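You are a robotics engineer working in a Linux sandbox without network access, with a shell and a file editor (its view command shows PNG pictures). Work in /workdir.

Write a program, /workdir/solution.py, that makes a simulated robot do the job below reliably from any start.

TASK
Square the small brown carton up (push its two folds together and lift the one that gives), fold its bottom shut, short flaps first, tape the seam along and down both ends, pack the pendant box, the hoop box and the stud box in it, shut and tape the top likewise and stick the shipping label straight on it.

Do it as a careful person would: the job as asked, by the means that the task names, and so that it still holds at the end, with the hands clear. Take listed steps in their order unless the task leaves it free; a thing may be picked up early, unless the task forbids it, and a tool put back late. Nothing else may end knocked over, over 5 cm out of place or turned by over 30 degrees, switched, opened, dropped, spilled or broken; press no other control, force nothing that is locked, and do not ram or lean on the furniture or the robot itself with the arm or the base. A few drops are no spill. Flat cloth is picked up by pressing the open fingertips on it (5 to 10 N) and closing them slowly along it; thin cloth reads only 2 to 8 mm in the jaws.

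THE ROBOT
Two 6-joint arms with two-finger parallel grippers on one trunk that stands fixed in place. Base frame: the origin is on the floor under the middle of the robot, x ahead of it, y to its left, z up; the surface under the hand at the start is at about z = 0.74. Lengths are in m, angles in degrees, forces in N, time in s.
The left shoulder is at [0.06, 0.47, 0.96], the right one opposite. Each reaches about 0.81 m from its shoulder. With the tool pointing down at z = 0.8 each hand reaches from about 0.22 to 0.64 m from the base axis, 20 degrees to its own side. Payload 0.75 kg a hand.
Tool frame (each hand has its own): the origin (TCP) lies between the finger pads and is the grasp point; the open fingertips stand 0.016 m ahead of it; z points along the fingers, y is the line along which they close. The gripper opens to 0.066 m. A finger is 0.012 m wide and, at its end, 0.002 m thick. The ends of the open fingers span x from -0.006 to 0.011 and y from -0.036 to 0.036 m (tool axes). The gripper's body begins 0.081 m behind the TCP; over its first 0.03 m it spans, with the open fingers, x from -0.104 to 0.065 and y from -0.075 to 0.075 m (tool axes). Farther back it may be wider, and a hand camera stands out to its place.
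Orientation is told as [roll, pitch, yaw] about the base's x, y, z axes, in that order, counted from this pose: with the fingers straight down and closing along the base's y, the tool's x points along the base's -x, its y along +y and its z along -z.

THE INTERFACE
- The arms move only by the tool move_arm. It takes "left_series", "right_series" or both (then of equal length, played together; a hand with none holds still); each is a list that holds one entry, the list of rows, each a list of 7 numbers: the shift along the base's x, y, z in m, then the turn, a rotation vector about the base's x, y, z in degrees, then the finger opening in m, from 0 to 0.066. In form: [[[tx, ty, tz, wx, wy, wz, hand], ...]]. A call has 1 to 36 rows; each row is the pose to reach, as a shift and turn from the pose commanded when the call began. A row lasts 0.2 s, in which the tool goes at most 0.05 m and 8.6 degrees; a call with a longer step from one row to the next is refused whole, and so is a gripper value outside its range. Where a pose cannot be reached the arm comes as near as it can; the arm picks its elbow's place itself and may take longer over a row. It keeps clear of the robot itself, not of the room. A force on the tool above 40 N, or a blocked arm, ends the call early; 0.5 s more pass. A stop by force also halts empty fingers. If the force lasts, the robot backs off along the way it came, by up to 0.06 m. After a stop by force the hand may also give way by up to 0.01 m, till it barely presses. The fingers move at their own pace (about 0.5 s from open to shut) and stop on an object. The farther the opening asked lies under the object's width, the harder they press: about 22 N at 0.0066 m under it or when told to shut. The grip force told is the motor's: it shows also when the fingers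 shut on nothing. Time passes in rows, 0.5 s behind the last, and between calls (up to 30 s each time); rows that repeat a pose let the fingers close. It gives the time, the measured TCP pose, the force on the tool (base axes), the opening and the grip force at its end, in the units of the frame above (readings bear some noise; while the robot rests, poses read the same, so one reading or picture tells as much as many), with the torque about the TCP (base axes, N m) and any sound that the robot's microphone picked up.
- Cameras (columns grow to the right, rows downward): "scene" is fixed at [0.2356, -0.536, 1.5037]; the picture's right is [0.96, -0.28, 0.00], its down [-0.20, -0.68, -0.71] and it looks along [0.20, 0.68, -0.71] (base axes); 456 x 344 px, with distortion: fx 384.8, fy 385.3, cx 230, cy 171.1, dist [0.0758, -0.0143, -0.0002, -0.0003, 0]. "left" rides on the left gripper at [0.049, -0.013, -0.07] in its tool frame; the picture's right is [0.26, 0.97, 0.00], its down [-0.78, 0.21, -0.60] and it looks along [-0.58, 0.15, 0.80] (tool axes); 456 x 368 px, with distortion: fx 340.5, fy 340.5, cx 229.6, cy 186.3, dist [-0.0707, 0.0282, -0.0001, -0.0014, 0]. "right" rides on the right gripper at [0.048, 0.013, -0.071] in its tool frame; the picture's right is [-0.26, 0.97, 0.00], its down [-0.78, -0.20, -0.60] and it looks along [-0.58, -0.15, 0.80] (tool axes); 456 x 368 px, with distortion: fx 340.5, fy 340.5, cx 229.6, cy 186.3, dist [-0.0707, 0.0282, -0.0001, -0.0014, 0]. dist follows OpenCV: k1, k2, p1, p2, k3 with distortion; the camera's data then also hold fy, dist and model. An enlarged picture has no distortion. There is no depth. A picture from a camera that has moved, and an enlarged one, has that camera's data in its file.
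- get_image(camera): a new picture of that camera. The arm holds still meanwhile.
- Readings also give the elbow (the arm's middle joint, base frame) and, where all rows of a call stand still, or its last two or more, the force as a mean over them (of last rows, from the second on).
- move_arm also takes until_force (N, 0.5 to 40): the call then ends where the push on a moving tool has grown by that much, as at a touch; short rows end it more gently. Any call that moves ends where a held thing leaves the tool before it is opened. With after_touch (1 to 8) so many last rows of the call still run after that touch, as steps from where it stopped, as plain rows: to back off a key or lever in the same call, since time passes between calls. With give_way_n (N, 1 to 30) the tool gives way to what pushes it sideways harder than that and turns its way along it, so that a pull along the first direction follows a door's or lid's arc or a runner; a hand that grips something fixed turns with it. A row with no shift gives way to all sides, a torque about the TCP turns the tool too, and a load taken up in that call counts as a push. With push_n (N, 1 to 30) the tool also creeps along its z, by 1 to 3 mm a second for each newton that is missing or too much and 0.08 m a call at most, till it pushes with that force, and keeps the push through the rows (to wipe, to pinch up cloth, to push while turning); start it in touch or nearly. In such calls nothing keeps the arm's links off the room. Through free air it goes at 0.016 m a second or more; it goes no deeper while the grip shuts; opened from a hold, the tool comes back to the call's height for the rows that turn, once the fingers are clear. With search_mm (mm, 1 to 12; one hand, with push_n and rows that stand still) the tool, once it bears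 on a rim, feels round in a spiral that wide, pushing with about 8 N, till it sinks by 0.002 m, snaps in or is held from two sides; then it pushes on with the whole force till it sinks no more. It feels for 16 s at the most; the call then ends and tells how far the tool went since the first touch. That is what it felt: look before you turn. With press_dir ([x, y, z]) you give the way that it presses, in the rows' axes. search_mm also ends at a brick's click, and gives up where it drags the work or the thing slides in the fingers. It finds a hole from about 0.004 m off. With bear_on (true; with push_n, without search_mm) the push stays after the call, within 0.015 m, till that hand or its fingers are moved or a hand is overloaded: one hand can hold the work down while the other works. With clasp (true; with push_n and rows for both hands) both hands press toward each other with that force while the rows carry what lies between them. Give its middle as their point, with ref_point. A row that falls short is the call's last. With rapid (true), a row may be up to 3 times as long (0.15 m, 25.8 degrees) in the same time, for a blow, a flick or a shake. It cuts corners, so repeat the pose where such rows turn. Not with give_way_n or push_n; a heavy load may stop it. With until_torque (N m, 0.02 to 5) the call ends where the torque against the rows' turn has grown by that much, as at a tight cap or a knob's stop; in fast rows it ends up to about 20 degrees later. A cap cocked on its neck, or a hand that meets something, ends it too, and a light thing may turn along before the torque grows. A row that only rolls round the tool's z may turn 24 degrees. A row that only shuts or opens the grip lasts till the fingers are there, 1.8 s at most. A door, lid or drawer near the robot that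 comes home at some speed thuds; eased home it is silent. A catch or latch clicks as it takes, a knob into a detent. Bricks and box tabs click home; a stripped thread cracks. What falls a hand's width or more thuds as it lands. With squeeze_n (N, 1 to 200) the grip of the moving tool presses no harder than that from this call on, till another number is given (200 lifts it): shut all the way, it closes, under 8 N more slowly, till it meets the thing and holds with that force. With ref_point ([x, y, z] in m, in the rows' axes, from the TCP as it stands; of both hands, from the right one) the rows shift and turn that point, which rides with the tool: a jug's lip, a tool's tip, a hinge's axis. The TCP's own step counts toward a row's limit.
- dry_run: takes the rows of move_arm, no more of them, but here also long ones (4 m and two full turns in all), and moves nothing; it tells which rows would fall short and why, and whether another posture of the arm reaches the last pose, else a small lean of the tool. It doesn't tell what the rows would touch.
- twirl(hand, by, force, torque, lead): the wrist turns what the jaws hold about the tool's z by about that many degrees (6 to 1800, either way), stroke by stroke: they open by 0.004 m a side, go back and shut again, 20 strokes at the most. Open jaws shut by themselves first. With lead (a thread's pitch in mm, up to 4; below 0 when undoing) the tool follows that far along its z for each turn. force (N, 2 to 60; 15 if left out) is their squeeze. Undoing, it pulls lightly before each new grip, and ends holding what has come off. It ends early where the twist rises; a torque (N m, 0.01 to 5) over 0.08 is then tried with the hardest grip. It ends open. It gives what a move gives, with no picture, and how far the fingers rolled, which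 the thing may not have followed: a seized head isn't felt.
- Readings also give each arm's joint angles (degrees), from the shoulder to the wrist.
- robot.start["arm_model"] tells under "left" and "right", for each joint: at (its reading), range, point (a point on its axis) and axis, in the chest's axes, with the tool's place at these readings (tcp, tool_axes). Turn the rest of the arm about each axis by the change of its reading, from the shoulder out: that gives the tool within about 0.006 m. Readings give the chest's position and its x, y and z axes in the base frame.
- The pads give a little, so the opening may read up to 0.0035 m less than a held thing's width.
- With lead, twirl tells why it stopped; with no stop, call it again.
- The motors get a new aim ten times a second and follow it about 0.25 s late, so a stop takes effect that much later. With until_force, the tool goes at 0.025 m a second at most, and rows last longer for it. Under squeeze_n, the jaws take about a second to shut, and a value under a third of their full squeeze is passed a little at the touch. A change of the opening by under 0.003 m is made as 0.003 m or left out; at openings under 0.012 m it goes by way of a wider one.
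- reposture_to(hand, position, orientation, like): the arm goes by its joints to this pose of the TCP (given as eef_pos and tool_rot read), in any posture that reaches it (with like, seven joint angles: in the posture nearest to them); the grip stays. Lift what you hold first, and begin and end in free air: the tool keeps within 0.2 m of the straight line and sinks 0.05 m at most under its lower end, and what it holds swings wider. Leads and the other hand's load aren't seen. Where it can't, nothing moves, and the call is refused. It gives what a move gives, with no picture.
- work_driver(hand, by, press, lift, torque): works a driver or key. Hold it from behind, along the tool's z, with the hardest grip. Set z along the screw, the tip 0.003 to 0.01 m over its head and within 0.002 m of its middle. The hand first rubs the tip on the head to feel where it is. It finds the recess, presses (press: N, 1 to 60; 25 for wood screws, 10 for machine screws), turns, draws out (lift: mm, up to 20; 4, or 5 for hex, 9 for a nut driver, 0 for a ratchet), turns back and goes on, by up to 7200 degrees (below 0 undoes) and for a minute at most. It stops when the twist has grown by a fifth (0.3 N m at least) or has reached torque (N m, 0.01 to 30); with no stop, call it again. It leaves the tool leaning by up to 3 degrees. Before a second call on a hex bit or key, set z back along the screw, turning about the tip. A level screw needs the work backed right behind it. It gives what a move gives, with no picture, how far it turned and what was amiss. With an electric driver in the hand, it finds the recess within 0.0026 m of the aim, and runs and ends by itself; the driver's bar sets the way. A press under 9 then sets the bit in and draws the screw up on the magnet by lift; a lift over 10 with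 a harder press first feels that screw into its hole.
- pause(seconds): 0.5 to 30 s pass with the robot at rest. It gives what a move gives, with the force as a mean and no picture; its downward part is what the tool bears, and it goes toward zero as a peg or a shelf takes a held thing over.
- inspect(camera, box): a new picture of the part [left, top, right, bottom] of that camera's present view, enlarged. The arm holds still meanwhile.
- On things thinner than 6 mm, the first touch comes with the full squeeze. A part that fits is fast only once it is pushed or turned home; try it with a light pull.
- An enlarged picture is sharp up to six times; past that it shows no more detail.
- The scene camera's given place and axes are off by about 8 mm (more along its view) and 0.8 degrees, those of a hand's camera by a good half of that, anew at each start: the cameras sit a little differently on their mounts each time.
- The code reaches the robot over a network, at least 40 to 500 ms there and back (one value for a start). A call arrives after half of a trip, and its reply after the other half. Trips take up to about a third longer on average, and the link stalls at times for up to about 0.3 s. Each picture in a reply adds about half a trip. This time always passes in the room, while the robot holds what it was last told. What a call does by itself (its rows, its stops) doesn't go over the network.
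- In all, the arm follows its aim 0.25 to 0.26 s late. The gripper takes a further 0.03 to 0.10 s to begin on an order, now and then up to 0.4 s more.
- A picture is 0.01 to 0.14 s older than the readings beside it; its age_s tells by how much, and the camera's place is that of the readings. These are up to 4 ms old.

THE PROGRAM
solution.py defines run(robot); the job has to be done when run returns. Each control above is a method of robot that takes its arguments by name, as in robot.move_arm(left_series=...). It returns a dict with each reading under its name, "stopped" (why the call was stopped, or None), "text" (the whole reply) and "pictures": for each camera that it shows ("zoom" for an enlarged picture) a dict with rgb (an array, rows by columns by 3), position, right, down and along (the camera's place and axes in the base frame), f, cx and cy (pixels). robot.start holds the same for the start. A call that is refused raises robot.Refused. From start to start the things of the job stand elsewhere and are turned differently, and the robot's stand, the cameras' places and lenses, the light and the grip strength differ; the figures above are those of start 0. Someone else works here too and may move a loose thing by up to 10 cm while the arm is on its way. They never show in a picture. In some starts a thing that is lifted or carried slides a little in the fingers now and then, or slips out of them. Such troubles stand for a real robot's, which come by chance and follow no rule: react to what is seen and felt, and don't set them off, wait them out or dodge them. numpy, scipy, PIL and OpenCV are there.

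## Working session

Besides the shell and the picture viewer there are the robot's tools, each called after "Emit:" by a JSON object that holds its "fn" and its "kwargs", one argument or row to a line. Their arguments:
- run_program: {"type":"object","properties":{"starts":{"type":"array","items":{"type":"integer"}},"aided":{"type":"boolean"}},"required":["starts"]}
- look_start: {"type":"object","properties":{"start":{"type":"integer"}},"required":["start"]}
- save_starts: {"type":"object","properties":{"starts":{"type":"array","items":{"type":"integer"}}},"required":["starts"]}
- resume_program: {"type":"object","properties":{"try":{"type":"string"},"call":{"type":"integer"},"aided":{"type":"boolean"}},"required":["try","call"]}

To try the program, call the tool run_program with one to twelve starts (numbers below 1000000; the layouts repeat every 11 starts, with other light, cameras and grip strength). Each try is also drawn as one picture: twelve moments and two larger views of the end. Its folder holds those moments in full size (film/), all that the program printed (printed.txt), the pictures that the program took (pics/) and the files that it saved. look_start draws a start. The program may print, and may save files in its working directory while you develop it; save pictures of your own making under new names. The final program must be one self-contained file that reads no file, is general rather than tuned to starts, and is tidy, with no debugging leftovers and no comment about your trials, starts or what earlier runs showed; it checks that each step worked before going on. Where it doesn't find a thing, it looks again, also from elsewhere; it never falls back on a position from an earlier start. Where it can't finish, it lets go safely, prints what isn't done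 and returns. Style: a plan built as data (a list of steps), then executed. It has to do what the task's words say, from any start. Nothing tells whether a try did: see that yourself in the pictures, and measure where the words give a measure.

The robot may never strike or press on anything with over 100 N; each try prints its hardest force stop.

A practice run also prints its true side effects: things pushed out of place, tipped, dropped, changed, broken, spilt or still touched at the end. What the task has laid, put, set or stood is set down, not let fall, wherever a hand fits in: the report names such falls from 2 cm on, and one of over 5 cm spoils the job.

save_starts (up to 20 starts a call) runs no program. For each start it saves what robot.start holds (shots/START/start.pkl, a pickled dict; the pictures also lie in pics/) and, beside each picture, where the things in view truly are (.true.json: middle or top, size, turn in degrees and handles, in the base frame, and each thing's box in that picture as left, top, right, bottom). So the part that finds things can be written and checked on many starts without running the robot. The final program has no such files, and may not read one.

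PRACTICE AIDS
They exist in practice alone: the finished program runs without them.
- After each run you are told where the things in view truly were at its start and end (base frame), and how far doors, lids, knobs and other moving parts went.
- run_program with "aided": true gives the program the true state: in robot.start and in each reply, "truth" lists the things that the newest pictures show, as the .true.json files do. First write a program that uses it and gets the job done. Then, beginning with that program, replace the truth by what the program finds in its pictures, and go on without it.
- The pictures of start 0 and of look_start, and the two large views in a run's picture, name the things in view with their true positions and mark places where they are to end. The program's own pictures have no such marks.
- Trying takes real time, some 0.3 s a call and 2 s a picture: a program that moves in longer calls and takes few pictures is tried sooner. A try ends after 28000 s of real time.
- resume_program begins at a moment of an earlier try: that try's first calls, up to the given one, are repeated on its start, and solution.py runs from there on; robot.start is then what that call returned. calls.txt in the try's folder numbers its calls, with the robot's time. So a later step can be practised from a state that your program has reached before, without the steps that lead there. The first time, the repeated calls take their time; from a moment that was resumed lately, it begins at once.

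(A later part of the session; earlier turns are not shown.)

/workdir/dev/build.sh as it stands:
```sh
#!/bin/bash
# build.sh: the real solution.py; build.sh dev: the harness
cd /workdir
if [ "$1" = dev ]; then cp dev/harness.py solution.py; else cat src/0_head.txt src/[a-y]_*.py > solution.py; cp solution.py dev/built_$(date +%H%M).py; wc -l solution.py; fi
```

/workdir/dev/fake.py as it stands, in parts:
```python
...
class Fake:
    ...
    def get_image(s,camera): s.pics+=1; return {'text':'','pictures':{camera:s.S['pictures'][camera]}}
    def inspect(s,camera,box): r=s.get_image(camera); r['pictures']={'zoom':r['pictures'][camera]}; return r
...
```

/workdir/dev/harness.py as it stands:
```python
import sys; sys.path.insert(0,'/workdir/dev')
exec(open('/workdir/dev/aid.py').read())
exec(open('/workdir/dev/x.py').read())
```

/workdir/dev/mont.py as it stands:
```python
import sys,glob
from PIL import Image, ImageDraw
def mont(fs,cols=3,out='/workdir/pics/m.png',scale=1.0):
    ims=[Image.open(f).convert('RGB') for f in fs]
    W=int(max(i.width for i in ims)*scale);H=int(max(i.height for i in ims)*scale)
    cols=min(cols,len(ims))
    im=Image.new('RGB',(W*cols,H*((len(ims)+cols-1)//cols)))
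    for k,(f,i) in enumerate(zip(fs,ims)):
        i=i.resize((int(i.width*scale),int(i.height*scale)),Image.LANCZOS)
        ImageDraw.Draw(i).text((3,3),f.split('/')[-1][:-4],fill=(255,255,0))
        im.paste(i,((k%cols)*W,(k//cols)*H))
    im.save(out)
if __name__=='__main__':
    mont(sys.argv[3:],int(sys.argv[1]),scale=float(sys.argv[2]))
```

View /workdir/pics/m.png

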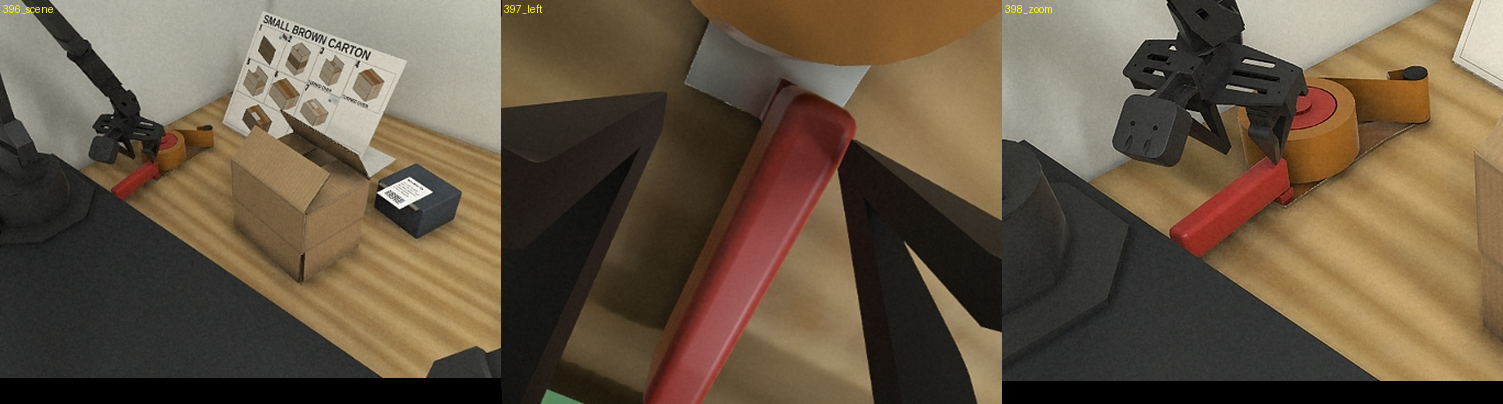

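```bash
cd /workdir && cat > solution.py <<'E'
import numpy as np
def run(robot):
    s=robot.start; print(*[l for l in s['text'].split('\n') if l.startswith(('left_e','left_t','left_g','left_f','left_j','stopped'))],sep='\n')
    r=robot.get_image(camera='scene'); print([t for t in r['truth'] if 'gun' in t['name']])
    robot.get_image(camera='left')
    robot.inspect(camera='scene',box=[40,60,220,196])
E
```

```text
(no output)
```

Emit:
{"fn": "resume_program", "kwargs": {
  "try": "170_start1088",
  "call": 761,
  "aided": true
}}

```text
start 1088: the program ran to its end; ended at 1150 s after 3 calls; force stops 9, the hardest at 50 N; side effects: none; picture: runs/172_start1088/film.png
truly, at the start (base frame, m): pendant box middle [0.347, 0.066, 0.757], turned 19.0 degrees; small brown carton inside top [0.286, 0.181, 0.819], turned 8.0 degrees; hoop box middle [0.242, -0.111, 0.757], turned -96.0 degrees; stud box middle [0.395, -0.042, 0.757], turned -25.0 degrees; shipping label middle [0.57, -0.018, 0.815], turned -106.0 degrees; small brown carton back top flap middle [0.416, 0.324, 0.751], turned to 0.0 degrees (shut 90.0, open 0.0); small brown carton back wall middle [0.428, 0.241, 0.751], turned to 178.0 degrees (shut 90.0, open 0.0); leaflet middle [0.687, 0.31, 0.873], turned -95.0 degrees; red tape gun middle [0.354, 0.504, 0.769], turned 10.0 degrees; small brown carton back bottom flap middle [0.44, 0.158, 0.751], turned to 0.0 degrees (shut 90.0, open 0.0); small brown carton front top flap middle [0.268, 0.303, 0.742], turned to -0.0 degrees (shut 90.0, open 0.0); small brown carton left top flap middle [0.244, 0.295, 0.748], turned to 0.0 degrees (shut 90.0, open 0.0); small brown carton left wall middle [0.255, 0.216, 0.748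], turned to 2.0 degrees (shut 90.0, open 0.0); small brown carton left bottom flap middle [0.266, 0.137, 0.748], turned to 0.0 degrees (shut 90.0, open 0.0); small brown carton front bottom flap middle [0.292, 0.137, 0.742], turned to -0.0 degrees (shut 90.0, open 0.0); label feeder middle [0.607, -0.029, 0.777], turned -106.0 degrees
truly, at the end (base frame, m): small brown carton middle [0.514, 0.094, 0.787], turned -104.0 degrees; pendant box middle [0.357, -0.113, 0.757], turned 26.0 degrees; hoop box middle [0.474, 0.174, 0.764], turned 173.0 degrees; shipping label middle [0.57, -0.018, 0.815], turned -106.0 degrees; red tape gun middle [0.439, 0.538, 0.769], turned 24.0 degrees; leaflet middle [0.687, 0.31, 0.873], turned -95.0 degrees; small brown carton left wall middle [0.464, 0.211, 0.787], turned to 89.8 degrees (shut 90.0, open 0.0); small brown carton left top flap middle [0.457, 0.183, 0.854], turned to 49.8 degrees (shut 90.0, open 0.0); hook bar middle [0.447, -0.52, 0.748], turned -90.0 degrees; small brown carton back top flap middle [0.364, 0.131, 0.871], turned to -1.1 degrees (shut 90.0, open 0.0); small brown carton back wall middle [0.365, 0.131, 0.787], turned to 90.2 degrees (shut 90.0, open 0.0); small brown carton front top flap middle [0.514, 0.094, 0.871], turned to 0.9 degrees (shut 90.0, open 0.0)
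truly, parts that move: small brown carton back top flap turns from 90 (shut) to 0 (open) degrees: 0 at the start, -1.1 to 0 on the way, -1.1 at the end; small brown carton back wall turns from 90 (shut) to 0 (open) degrees: 178 at the start, 90.1 to 178 on the way, 90.2 at the end; small brown carton back bottom flap turns from 90 (shut) to 0 (open) degrees: 0 at the start, 0 to 90.3 on the way, 90 at the end; small brown carton front top flap turns from 90 (shut) to 0 (open) degrees: -0 at the start, -5.6 to 4 on the way, 0.9 at the end; small brown carton left top flap turns from 90 (shut) to 0 (open) degrees: 0 at the start, 0 to 49.8 on the way, 49.8 at the end; small brown carton left wall turns from 90 (shut) to 0 (open) degrees: 2 at the start, 2 to 89.8 on the way, 89.8 at the end; small brown carton left bottom flap turns from 90 (shut) to 0 (open) degrees: 0 at the start, 0 to 90 on the way, 89.7 at the end; small brown carton front bottom flap turns from 90 (shut) to 0 (open) degrees: -0 at the start, -0 to 90.3 on the way, 90 at the end
left_eef_pos: [0.433, 0.5272, 0.9503]
left_tool_rot: [4.7, 16.6, -155.8]
left_ft_force: [0.1, -1.8, -4.6]
left_ft_torque: [0.02, -0.06, 0.08]
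left_gripper_width: 0.0
left_grip_force: 26.1
left_joint angles: [-8.8, -3.0, 0.0, 116.9, 0.2, 48.8, -165.5]
left_elbow: [0.103, 0.4769, 1.2631]
[{'name': 'red tape gun', 'centre': [0.439, 0.538, 0.769], 'size': [0.307, 0.125, 0.058], 'yaw': 24.0, 'tilt': 0, 'foot_top_z': [0.74, 0.798], 'handles': [[0.361, 0.484, 0.769]]}]
```

```bash
cd /workdir && dev/build.sh >/dev/null; python3 dev/mont.py 3 1.1 $(ls runs/172_start1088/pics/*.png | tail -3)
```

```text
(no output)
```

View /workdir/pics/m.png

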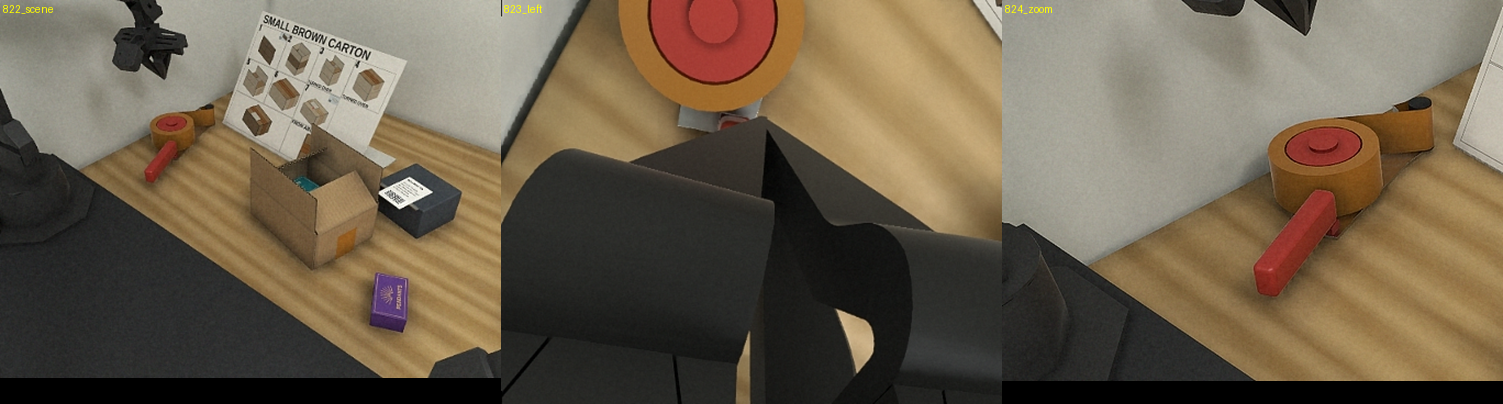

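```bash
cd /workdir && cat src/i_tape.py
```

```text
# ---------------------------------------------------------------- taping

PINCH = HANDLE + [0.01, 0, -0.013]      # where the fingertips hold the gun
NOSE = np.array([0.12, -0.06, -0.027])  # the corner on which it pivots as it is lifted
HANG = 50                               # it turns in the fingers till its handle rests on the gripper, at this lean
GUN_GRIPS = list(itertools.product((12, 6, 18), (0, 6, -6, 12, -12)))     # the hand's lean and swing
GRIP_STIFFNESS = 0.14                   # N m for each degree that the gun bends in the fingers
RADIUS = 0.0125                         # of the roller
ROLL_FORCES = 12, 15                    # with which it is pressed on the seam: at first, and once that has left it bare
DRIFT = 0.008                           # it moves so far toward the robot as the soft arm presses it on
WALL = HALF_LONG + CARD + RADIUS
GIVE = 0.006                            # the gun gives by so much in the fingers at a light touch
WALL_AIM = {1: -0.001, -1: 0.006}       # across the seam, where it is set on the right and left walls, for it drifts there too
GUN_BALLS = np.array([(0, 0, 0, .06), (.06, -.04, 0, .032), (.105, -.057, -.014, .019), (.105, -.057, .014, .019),
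                      *[(x, -.027, 0, .018) for x in (-.08, -.11, -.14, -.172)]])


class Taping(Folding):
    gun_home = None         # where the gun lay at first, and how it was taken up there
    hold = None             # the pose, force and point with which the right hand bears on the carton
    error = np.zeros(3)     # where the roller seems to be, less where its touches show it to be
    aside = 0               # how far across the seam it is aimed, so as to run on the seam
    roll_force = ROLL_FORCES[0]

    def gun_route(self, values, lean, swing):
        """From above the handle, to the grip, and up with the gun."""
        flat, axes = spin(values[2] + swing), tilt(values[2] + swing, lean, 180)
        nose = at_height(values, GUN_LEVEL) + spin(values[2]) @ PINCH + flat @ (NOSE - PINCH)
        arch = [by_tip(nose + flat @ pitch(rise) @ (PINCH - NOSE), axes) for rise in np.linspace(0, HANG - lean, 4)]
        return [(arch[0][0] + 0.06 * UP, axes, 0.05), *arch, (arch[-1][0] + 0.03 * UP, axes)]

    def holds_gun(self):
        return 0.015 < self.left.width < 0.03

    def take_gun(self):
        bot, left = self.bot, self.left
        self.park(self.right)
        _, poses = self.approach(self.gun, lambda _, *grip: self.gun_route(self.gun.values, *grip),
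                                 [(left, *grip) for grip in GUN_GRIPS], ['table'])
        bot.fly(left, (poses[1][0] + 0.03 * UP,), step=0.015)
        bot.settle({left: left.p})
        bot.go(left, poses[1], step=0.008)
        self.gun_home = self.gun_home or (self.gun.values, poses, left.follow(left.q, poses[2:])[-1])
        bot.grip(left, 0, squeeze_n=12)
        bot.go(left, *poses[2:], step=0.012)
        bot.grip(left, 0, squeeze_n=200)
        left.taken = self.gun_home[1:]
        if not self.holds_gun():
            raise Failed('the tape gun is not in the hand')
        del bot.blocks['tape gun']
        self.hold_gun(PINCH - TIP * tilt(0, HANG, 180)[:, 2], tilt(0, HANG, 180))

    def hold_gun(self, place, axes):
        """Notes the pose of the tool in the axes of the gun."""
        self.gun_grip, self.left.load = (place, axes), np.c_[(GUN_BALLS[:, :3] - place) @ axes, GUN_BALLS[:, 3]]

    def held_gun(self):
        """The hub and the axes of the gun in the hand."""
        axes = self.left.rot @ self.gun_grip[1].T
        return self.left.pos - axes @ self.gun_grip[0], axes

    def sight_gun(self, views, spread):
        """Sees how the gun sits in the fingers. The spread is that of its shift and turn about the grip."""
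        left, (hub, axes) = self.left, self.held_gun()

        def pose(values):
            turned = axes @ turn(values[3:])
            return hub + axes @ (PINCH + values[:3]) - turned @ PINCH, turned

        def shape(values):
            return placed(GUN, *pose(values))

        guesses = [np.multiply(spread, [shift, 0, shift, 0, swing, 0]) for shift in (-1.4, 0, 1.4)
                   for swing in np.linspace(-1.5, 1.5, 5)]
        fits = [fit(views, shape, fit(views, shape, guess, spread), spread) for guess in guesses]
        hub, axes = pose(max(fits, key=lambda values: agreement(views, shape(values)) - norm(values / spread) / 100))
        self.hold_gun((left.pos - hub) @ axes, axes.T @ left.rot)

    def roller(self):
        """Where the roller is: along the seam, across it and above the top."""
        hub, axes = self.held_gun()
        return (hub + axes @ ROLLER - self.on_carton(0, 0, 1.5 * CARD)) @ self.carton.axes - self.error

    def at_roller(self, u, z, lean, inward=0.0, down=0.0):
        """The pose that has the roller so far along the seam and above the top, the handle leaning ahead (more, where the arm
        would else be stretched), and the roller pushing toward the left and down with those forces."""
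        along = self.carton.axes[:, 0]
        roller = self.on_carton(u + self.error[0], self.aside, z + self.error[2] + 1.5 * CARD)
        force = -inward * along - down * UP
        for more in range(0, 21, 2):
            axes = frame(-self.carton.axes[:, 1], sin(lean + more) * along - cos(lean + more) * UP)
            axes = axes @ spin(np.cross(axes @ (ROLLER - PINCH), force) @ axes[:, 2] / GRIP_STIFFNESS)
            pose = self.left.pressing((roller + axes @ (self.gun_grip[0] - ROLLER), axes @ self.gun_grip[1]), force, roller)
            if any(q[2] > 36 for q in self.left.postures(*pose)):
                break
        return pose

    @property
    def tab(self):
        """How far the tape goes down the ends: on the top seam, till it meets that of the bottom."""
        return 0.052 if self.carton.legs else 0.044

    def raise_gun(self):
        """Brings the gun upright to the carton's right end, and has all three cameras look at it there."""
        self.aside, self.error, self.hold = 0, np.zeros(3), None
        self.bot.travel(self.left, [self.at_roller(0.14, 0, 10), self.at_roller(0.135, -self.tab, 8)], ['carton'])
        self.sight_gun([self.eyes.look(self.left)], [0.008, 0.002, 0.002, 3, 5, 4])
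        hub = self.held_gun()[0]
        views = [self.eyes.zoom(hub, 0.16)]
        if self.peer(self.right, hub - 0.04 * UP, 25, (40, 30, 50)):
            views.append(self.eyes.look(self.right))
        self.sight_gun([view for view in views if view], [0.003, 0.002, 0.005, 2, 4, 1])
        self.park(self.right)
        self.bot.fly(self.left, self.at_roller(0.15, 0.04, 10), step=0.015)

    def press_top(self, u, stops):
        """The right finger comes down on the top through stops (across, up and lean) and bears on it beside the seam.
        The gripper's body passes close by the near rim, so where the hand does not get down it tries again less far in."""
        bot, right = self.bot, self.right

        def route(hand, swing):
            return [flank(self.on_carton(u, n - back, z), self.carton.values[2] + 90 + swing, lean, 0)
                    for n, z, lean in (*stops, (0.018, 0.006, 66))]

        for force, back in ((20, 0), (16, 0.005), (12, 0.009)):
            bent = [(right, swing) for swing in range(10, 41, 2)
                    if any(q[2] > 36 for q in right.postures(*route(right, swing)[-1][:2]))]
            poses = route(*self.choose(route, bent, ['carton']) or (right, 40))
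            bot.travel(right, poses, ['carton'])
            bot.fly(right, poses[1], step=0.015)
            bot.settle({right: right.p})
            self.hold = poses[-1], -force * UP, self.on_carton(u, 0.018 - back, 0.006)
            with contextlib.suppress(Failed):
                bot.go(right, *poses[2:], step=0.008, swing=3)
                if right.lag[2] < 0.038:
                    bot.go(right, right.pressing(*self.hold), step=0.008, swing=3)
                    if right.pos[2] < poses[-1][0][2] + 0.015:
                        return self.watch(90, 90, 90, 90, plain=0.46)
            self.let_top_go()
            self.watch(*self.carton.folds, plain=0.46)
        raise Failed('the right hand cannot bear on the carton')

    def unevenness(self):
        """Of the lightness beyond the right fingertip: where the far flap is up, the dark gap between the short ones shows."""
        view = self.eyes.look(self.right)
        points = np.array([self.on_carton(u, 0.042, 1.5 * CARD) for u in np.linspace(-0.06, 0.03, 16)])
        return np.ptp(view.at(view.tones, view.project(points))[:, 0])

    def hold_top(self):
        """A finger lies across both long flaps and holds them shut and the carton in its place."""
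        for reach in (0, 0.006, 0.01):
            self.find(self.carton, ())
            self.press_top(-0.01, [(0.03, 0.09, 66), (0.053 + reach, 0.074, 63), (0.053 + reach, 0.06, 63),
                                   (0.034 + reach, 0.04, 68), (0.024, 0.02, 70), (0.02, 0.012, 68)])
            if self.unevenness() < 0.38:
                return
            self.let_top_go()
            self.carton.values[6:] = 50, 35
        raise Failed('the long flaps do not stay under the finger')

    def let_top_go(self):
        right, axes, self.hold = self.right, self.right.rot, None
        aways = [(right.pos + 0.06 * UP - 0.06 * self.carton.axes[:, 1], tilt(heading(axes[:, 2]) + swing, 56, 180))
                 for swing in (0, 6, 12, 18)]
        away = next((pose for pose in aways if any(q[2] > 28 for q in right.postures(*pose))), aways[-1])
        self.bot.go(right, (right.pos + 0.012 * UP, axes), away, step=0.012, swing=3)

    def roll(self, *stops):
        """Takes the roller through stops. Gives what is heard: the tape rips as it comes off its roll and snaps as it parts."""
        self.bot.heard = ''
        for _ in range(3):
            tracks = {self.left: [self.at_roller(*stop) for stop in stops]}
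            if self.hold:
                tracks[self.right] = [self.right.pressing(*self.hold)]
            try:
                self.bot.play(tracks, step=0.007, swing=2.5)
                break
            except Failed as trouble:
                print(f'roll: {trouble}')
                if not (self.hold and 'right hand' in str(trouble)):
                    break
                self.hold, stops = (self.hold[0], 0.75 * self.hold[1], self.hold[2]), stops[-1:]
        if not self.holds_gun():
            raise Failed('the tape gun has slipped out of the hand')
        return self.bot.heard

    def steer(self, across=0.002, gain=0.7):
        """Aims the next moves back at the seam."""
        self.aside = np.clip(self.aside - gain * (self.roller()[1] - across), -0.025, 0.025)

    def tape_wall(self, end, lean, start, stop, force):
        """Rolls over an end wall in line with the seam. Unless the tape is heard to come off its roll, does so again,
        harder and further to either side."""
        for more, aside in ((0, 0), (1.5, 0.009), (1.5, -0.009), (3, 0), (3, 0.018), (3, -0.018)):
            across = WALL_AIM[end] + aside
            for _ in range(3):
                self.roll((end * 0.13, start, lean))
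                stuck = self.roll((end * WALL, start, lean, end * 3))
                self.error[0] += 0.8 * (self.roller()[0] - end * (WALL - GIVE))
                if stuck or abs(self.roller()[1] - across) < 0.004:
                    break
                self.steer(across, 1)
            if 'rip' in ''.join([self.roll((end * WALL, z, lean, end * (force + more))) for z in (start, stop)]):
                self.error[1] += aside
                return force + more
            self.roll((end * 0.135, stop, lean))
        raise Failed('the tape does not stick to the wall')

    def start_tape(self):
        """Sticks the tape's end on the right wall and rolls up over the edge."""
        self.bot.fly(self.left, self.at_roller(0.15, 0, 10), self.at_roller(0.135, -self.tab, 8), step=0.01)
        self.steer(-0.004)
        self.tape_wall(1, 8, -self.tab, -0.006, 5.6)
        self.roll((0.112, 0.012, 9, 2), (0.1, 0.022, 10))
        for u, z in ((0.085, 0.022), (0.079, 0.02)):
            self.steer(DRIFT, 0.8)
            self.roll((u, z, 12))
        for u, lean in ((0.079, 12), (0.072, 14)):
            self.tape_top(u, lean)

    def tape_top(self, u, lean):
        """Rolls along the top, and notes at what height the roller seems to lie on it."""
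        heard = self.roll((u, RADIUS, lean, 0, self.roll_force))
        self.error[2] += self.roller()[2] - RADIUS
        if self.error[2] < -0.011:
            raise Failed('the roller is not on the top')
        return heard

    def run_tape(self):
        """Rolls along the seam, and the right hand takes hold again behind the gun."""
        self.let_top_go()
        for u, lean in ((0.035, 18), (-0.015, 24), (-0.07, 38)):
            self.steer(gain=0.5)
            if 'rip' not in self.tape_top(u, lean):
                self.roll_force = ROLL_FORCES[1]
                raise Failed('no tape comes off the roll')
            self.carton.taped = max(self.carton.taped, HALF_LONG + CARD - u)
        self.press_top(0.025, [(0, 0.06, 66), (0.018, 0.025, 66)])

    def cut_tape(self, z, force):
        """Tilts the blade into the tape, and again lower on the wall unless it snaps."""
        for lower in (0, 0.01, 0.02):
            if lower:
                self.roll((-WALL, z, 63, -force), (-WALL, z - lower, 63, -force))
            if any(self.roll((-WALL, z - lower, lean, -force)).endswith('snap') for lean in (50, 38, 30, 24)):
                return
        raise Failed('the tape is not cut')

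    def end_tape(self):
        """Rolls over the left edge and down the wall, and cuts the tape there."""
        self.steer()
        self.roll((-0.078, RADIUS, 50, 0, 8), (-0.09, RADIUS, 58, 0, 6), (-0.11, 0.003, 61), (-0.122, -0.003, 63))
        self.carton.taped = 2 * (HALF_LONG + CARD)
        self.steer(0.011)
        self.cut_tape(0.011 - self.tab, self.tape_wall(-1, 63, -0.014, 0.011 - self.tab, 6.6))
        self.bot.fly(self.left, self.at_roller(-0.15, -0.03, 42), self.at_roller(-0.19, 0.03, 42), step=0.012)
        self.let_top_go()
        self.park(self.right)

    def lay_gun(self):
        """Lays the gun down where it was, nose first. Whether it lies right is seen later."""
        try:
            self.put_back(self.left)
            self.park()
        except Failed as trouble:
            print(f'lay_gun: {trouble}')
            self.let_go()

    def check_tape(self):
        """Looks whether the seam is covered from edge to edge: the tape has more colour than the card beside it."""
        views = self.overview(self.carton)
        self.carton.update(views, far=False)
        points = np.array([[self.on_carton(u, n, 1.5 * CARD) for u in np.linspace(-0.094, 0.094, 25)]
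                           for n in (-0.05, -0.01, 0.01, 0.05)])
        taped = bare = 0
        for view in views:
            pixels = view.project(points)
            shown = (view.shows(pixels) & ~view.at(view.arms, pixels)).all(0)
            gain = [-0.5, 0.5, 0.5, -0.5] @ view.at(view.tones, pixels)[..., 1:].sum(-1)
            taped, bare = taped | shown & (gain > 0.2), bare | shown & (abs(gain) < 0.12)
        if np.any(bare & ~taped):
            self.roll_force = ROLL_FORCES[1]
            raise Failed('a part of the seam is bare')

    def restore_gun(self):
        """Sees that the gun lies where it was, and lays it down anew if not."""
        self.find(self.gun)
        if np.any(abs(self.gun.values - self.gun_home[0]) > [0.03, 0.03, 20]):
            self.take_gun()
            self.lay_gun()
            raise Failed('the tape gun did not lie where it was')
```

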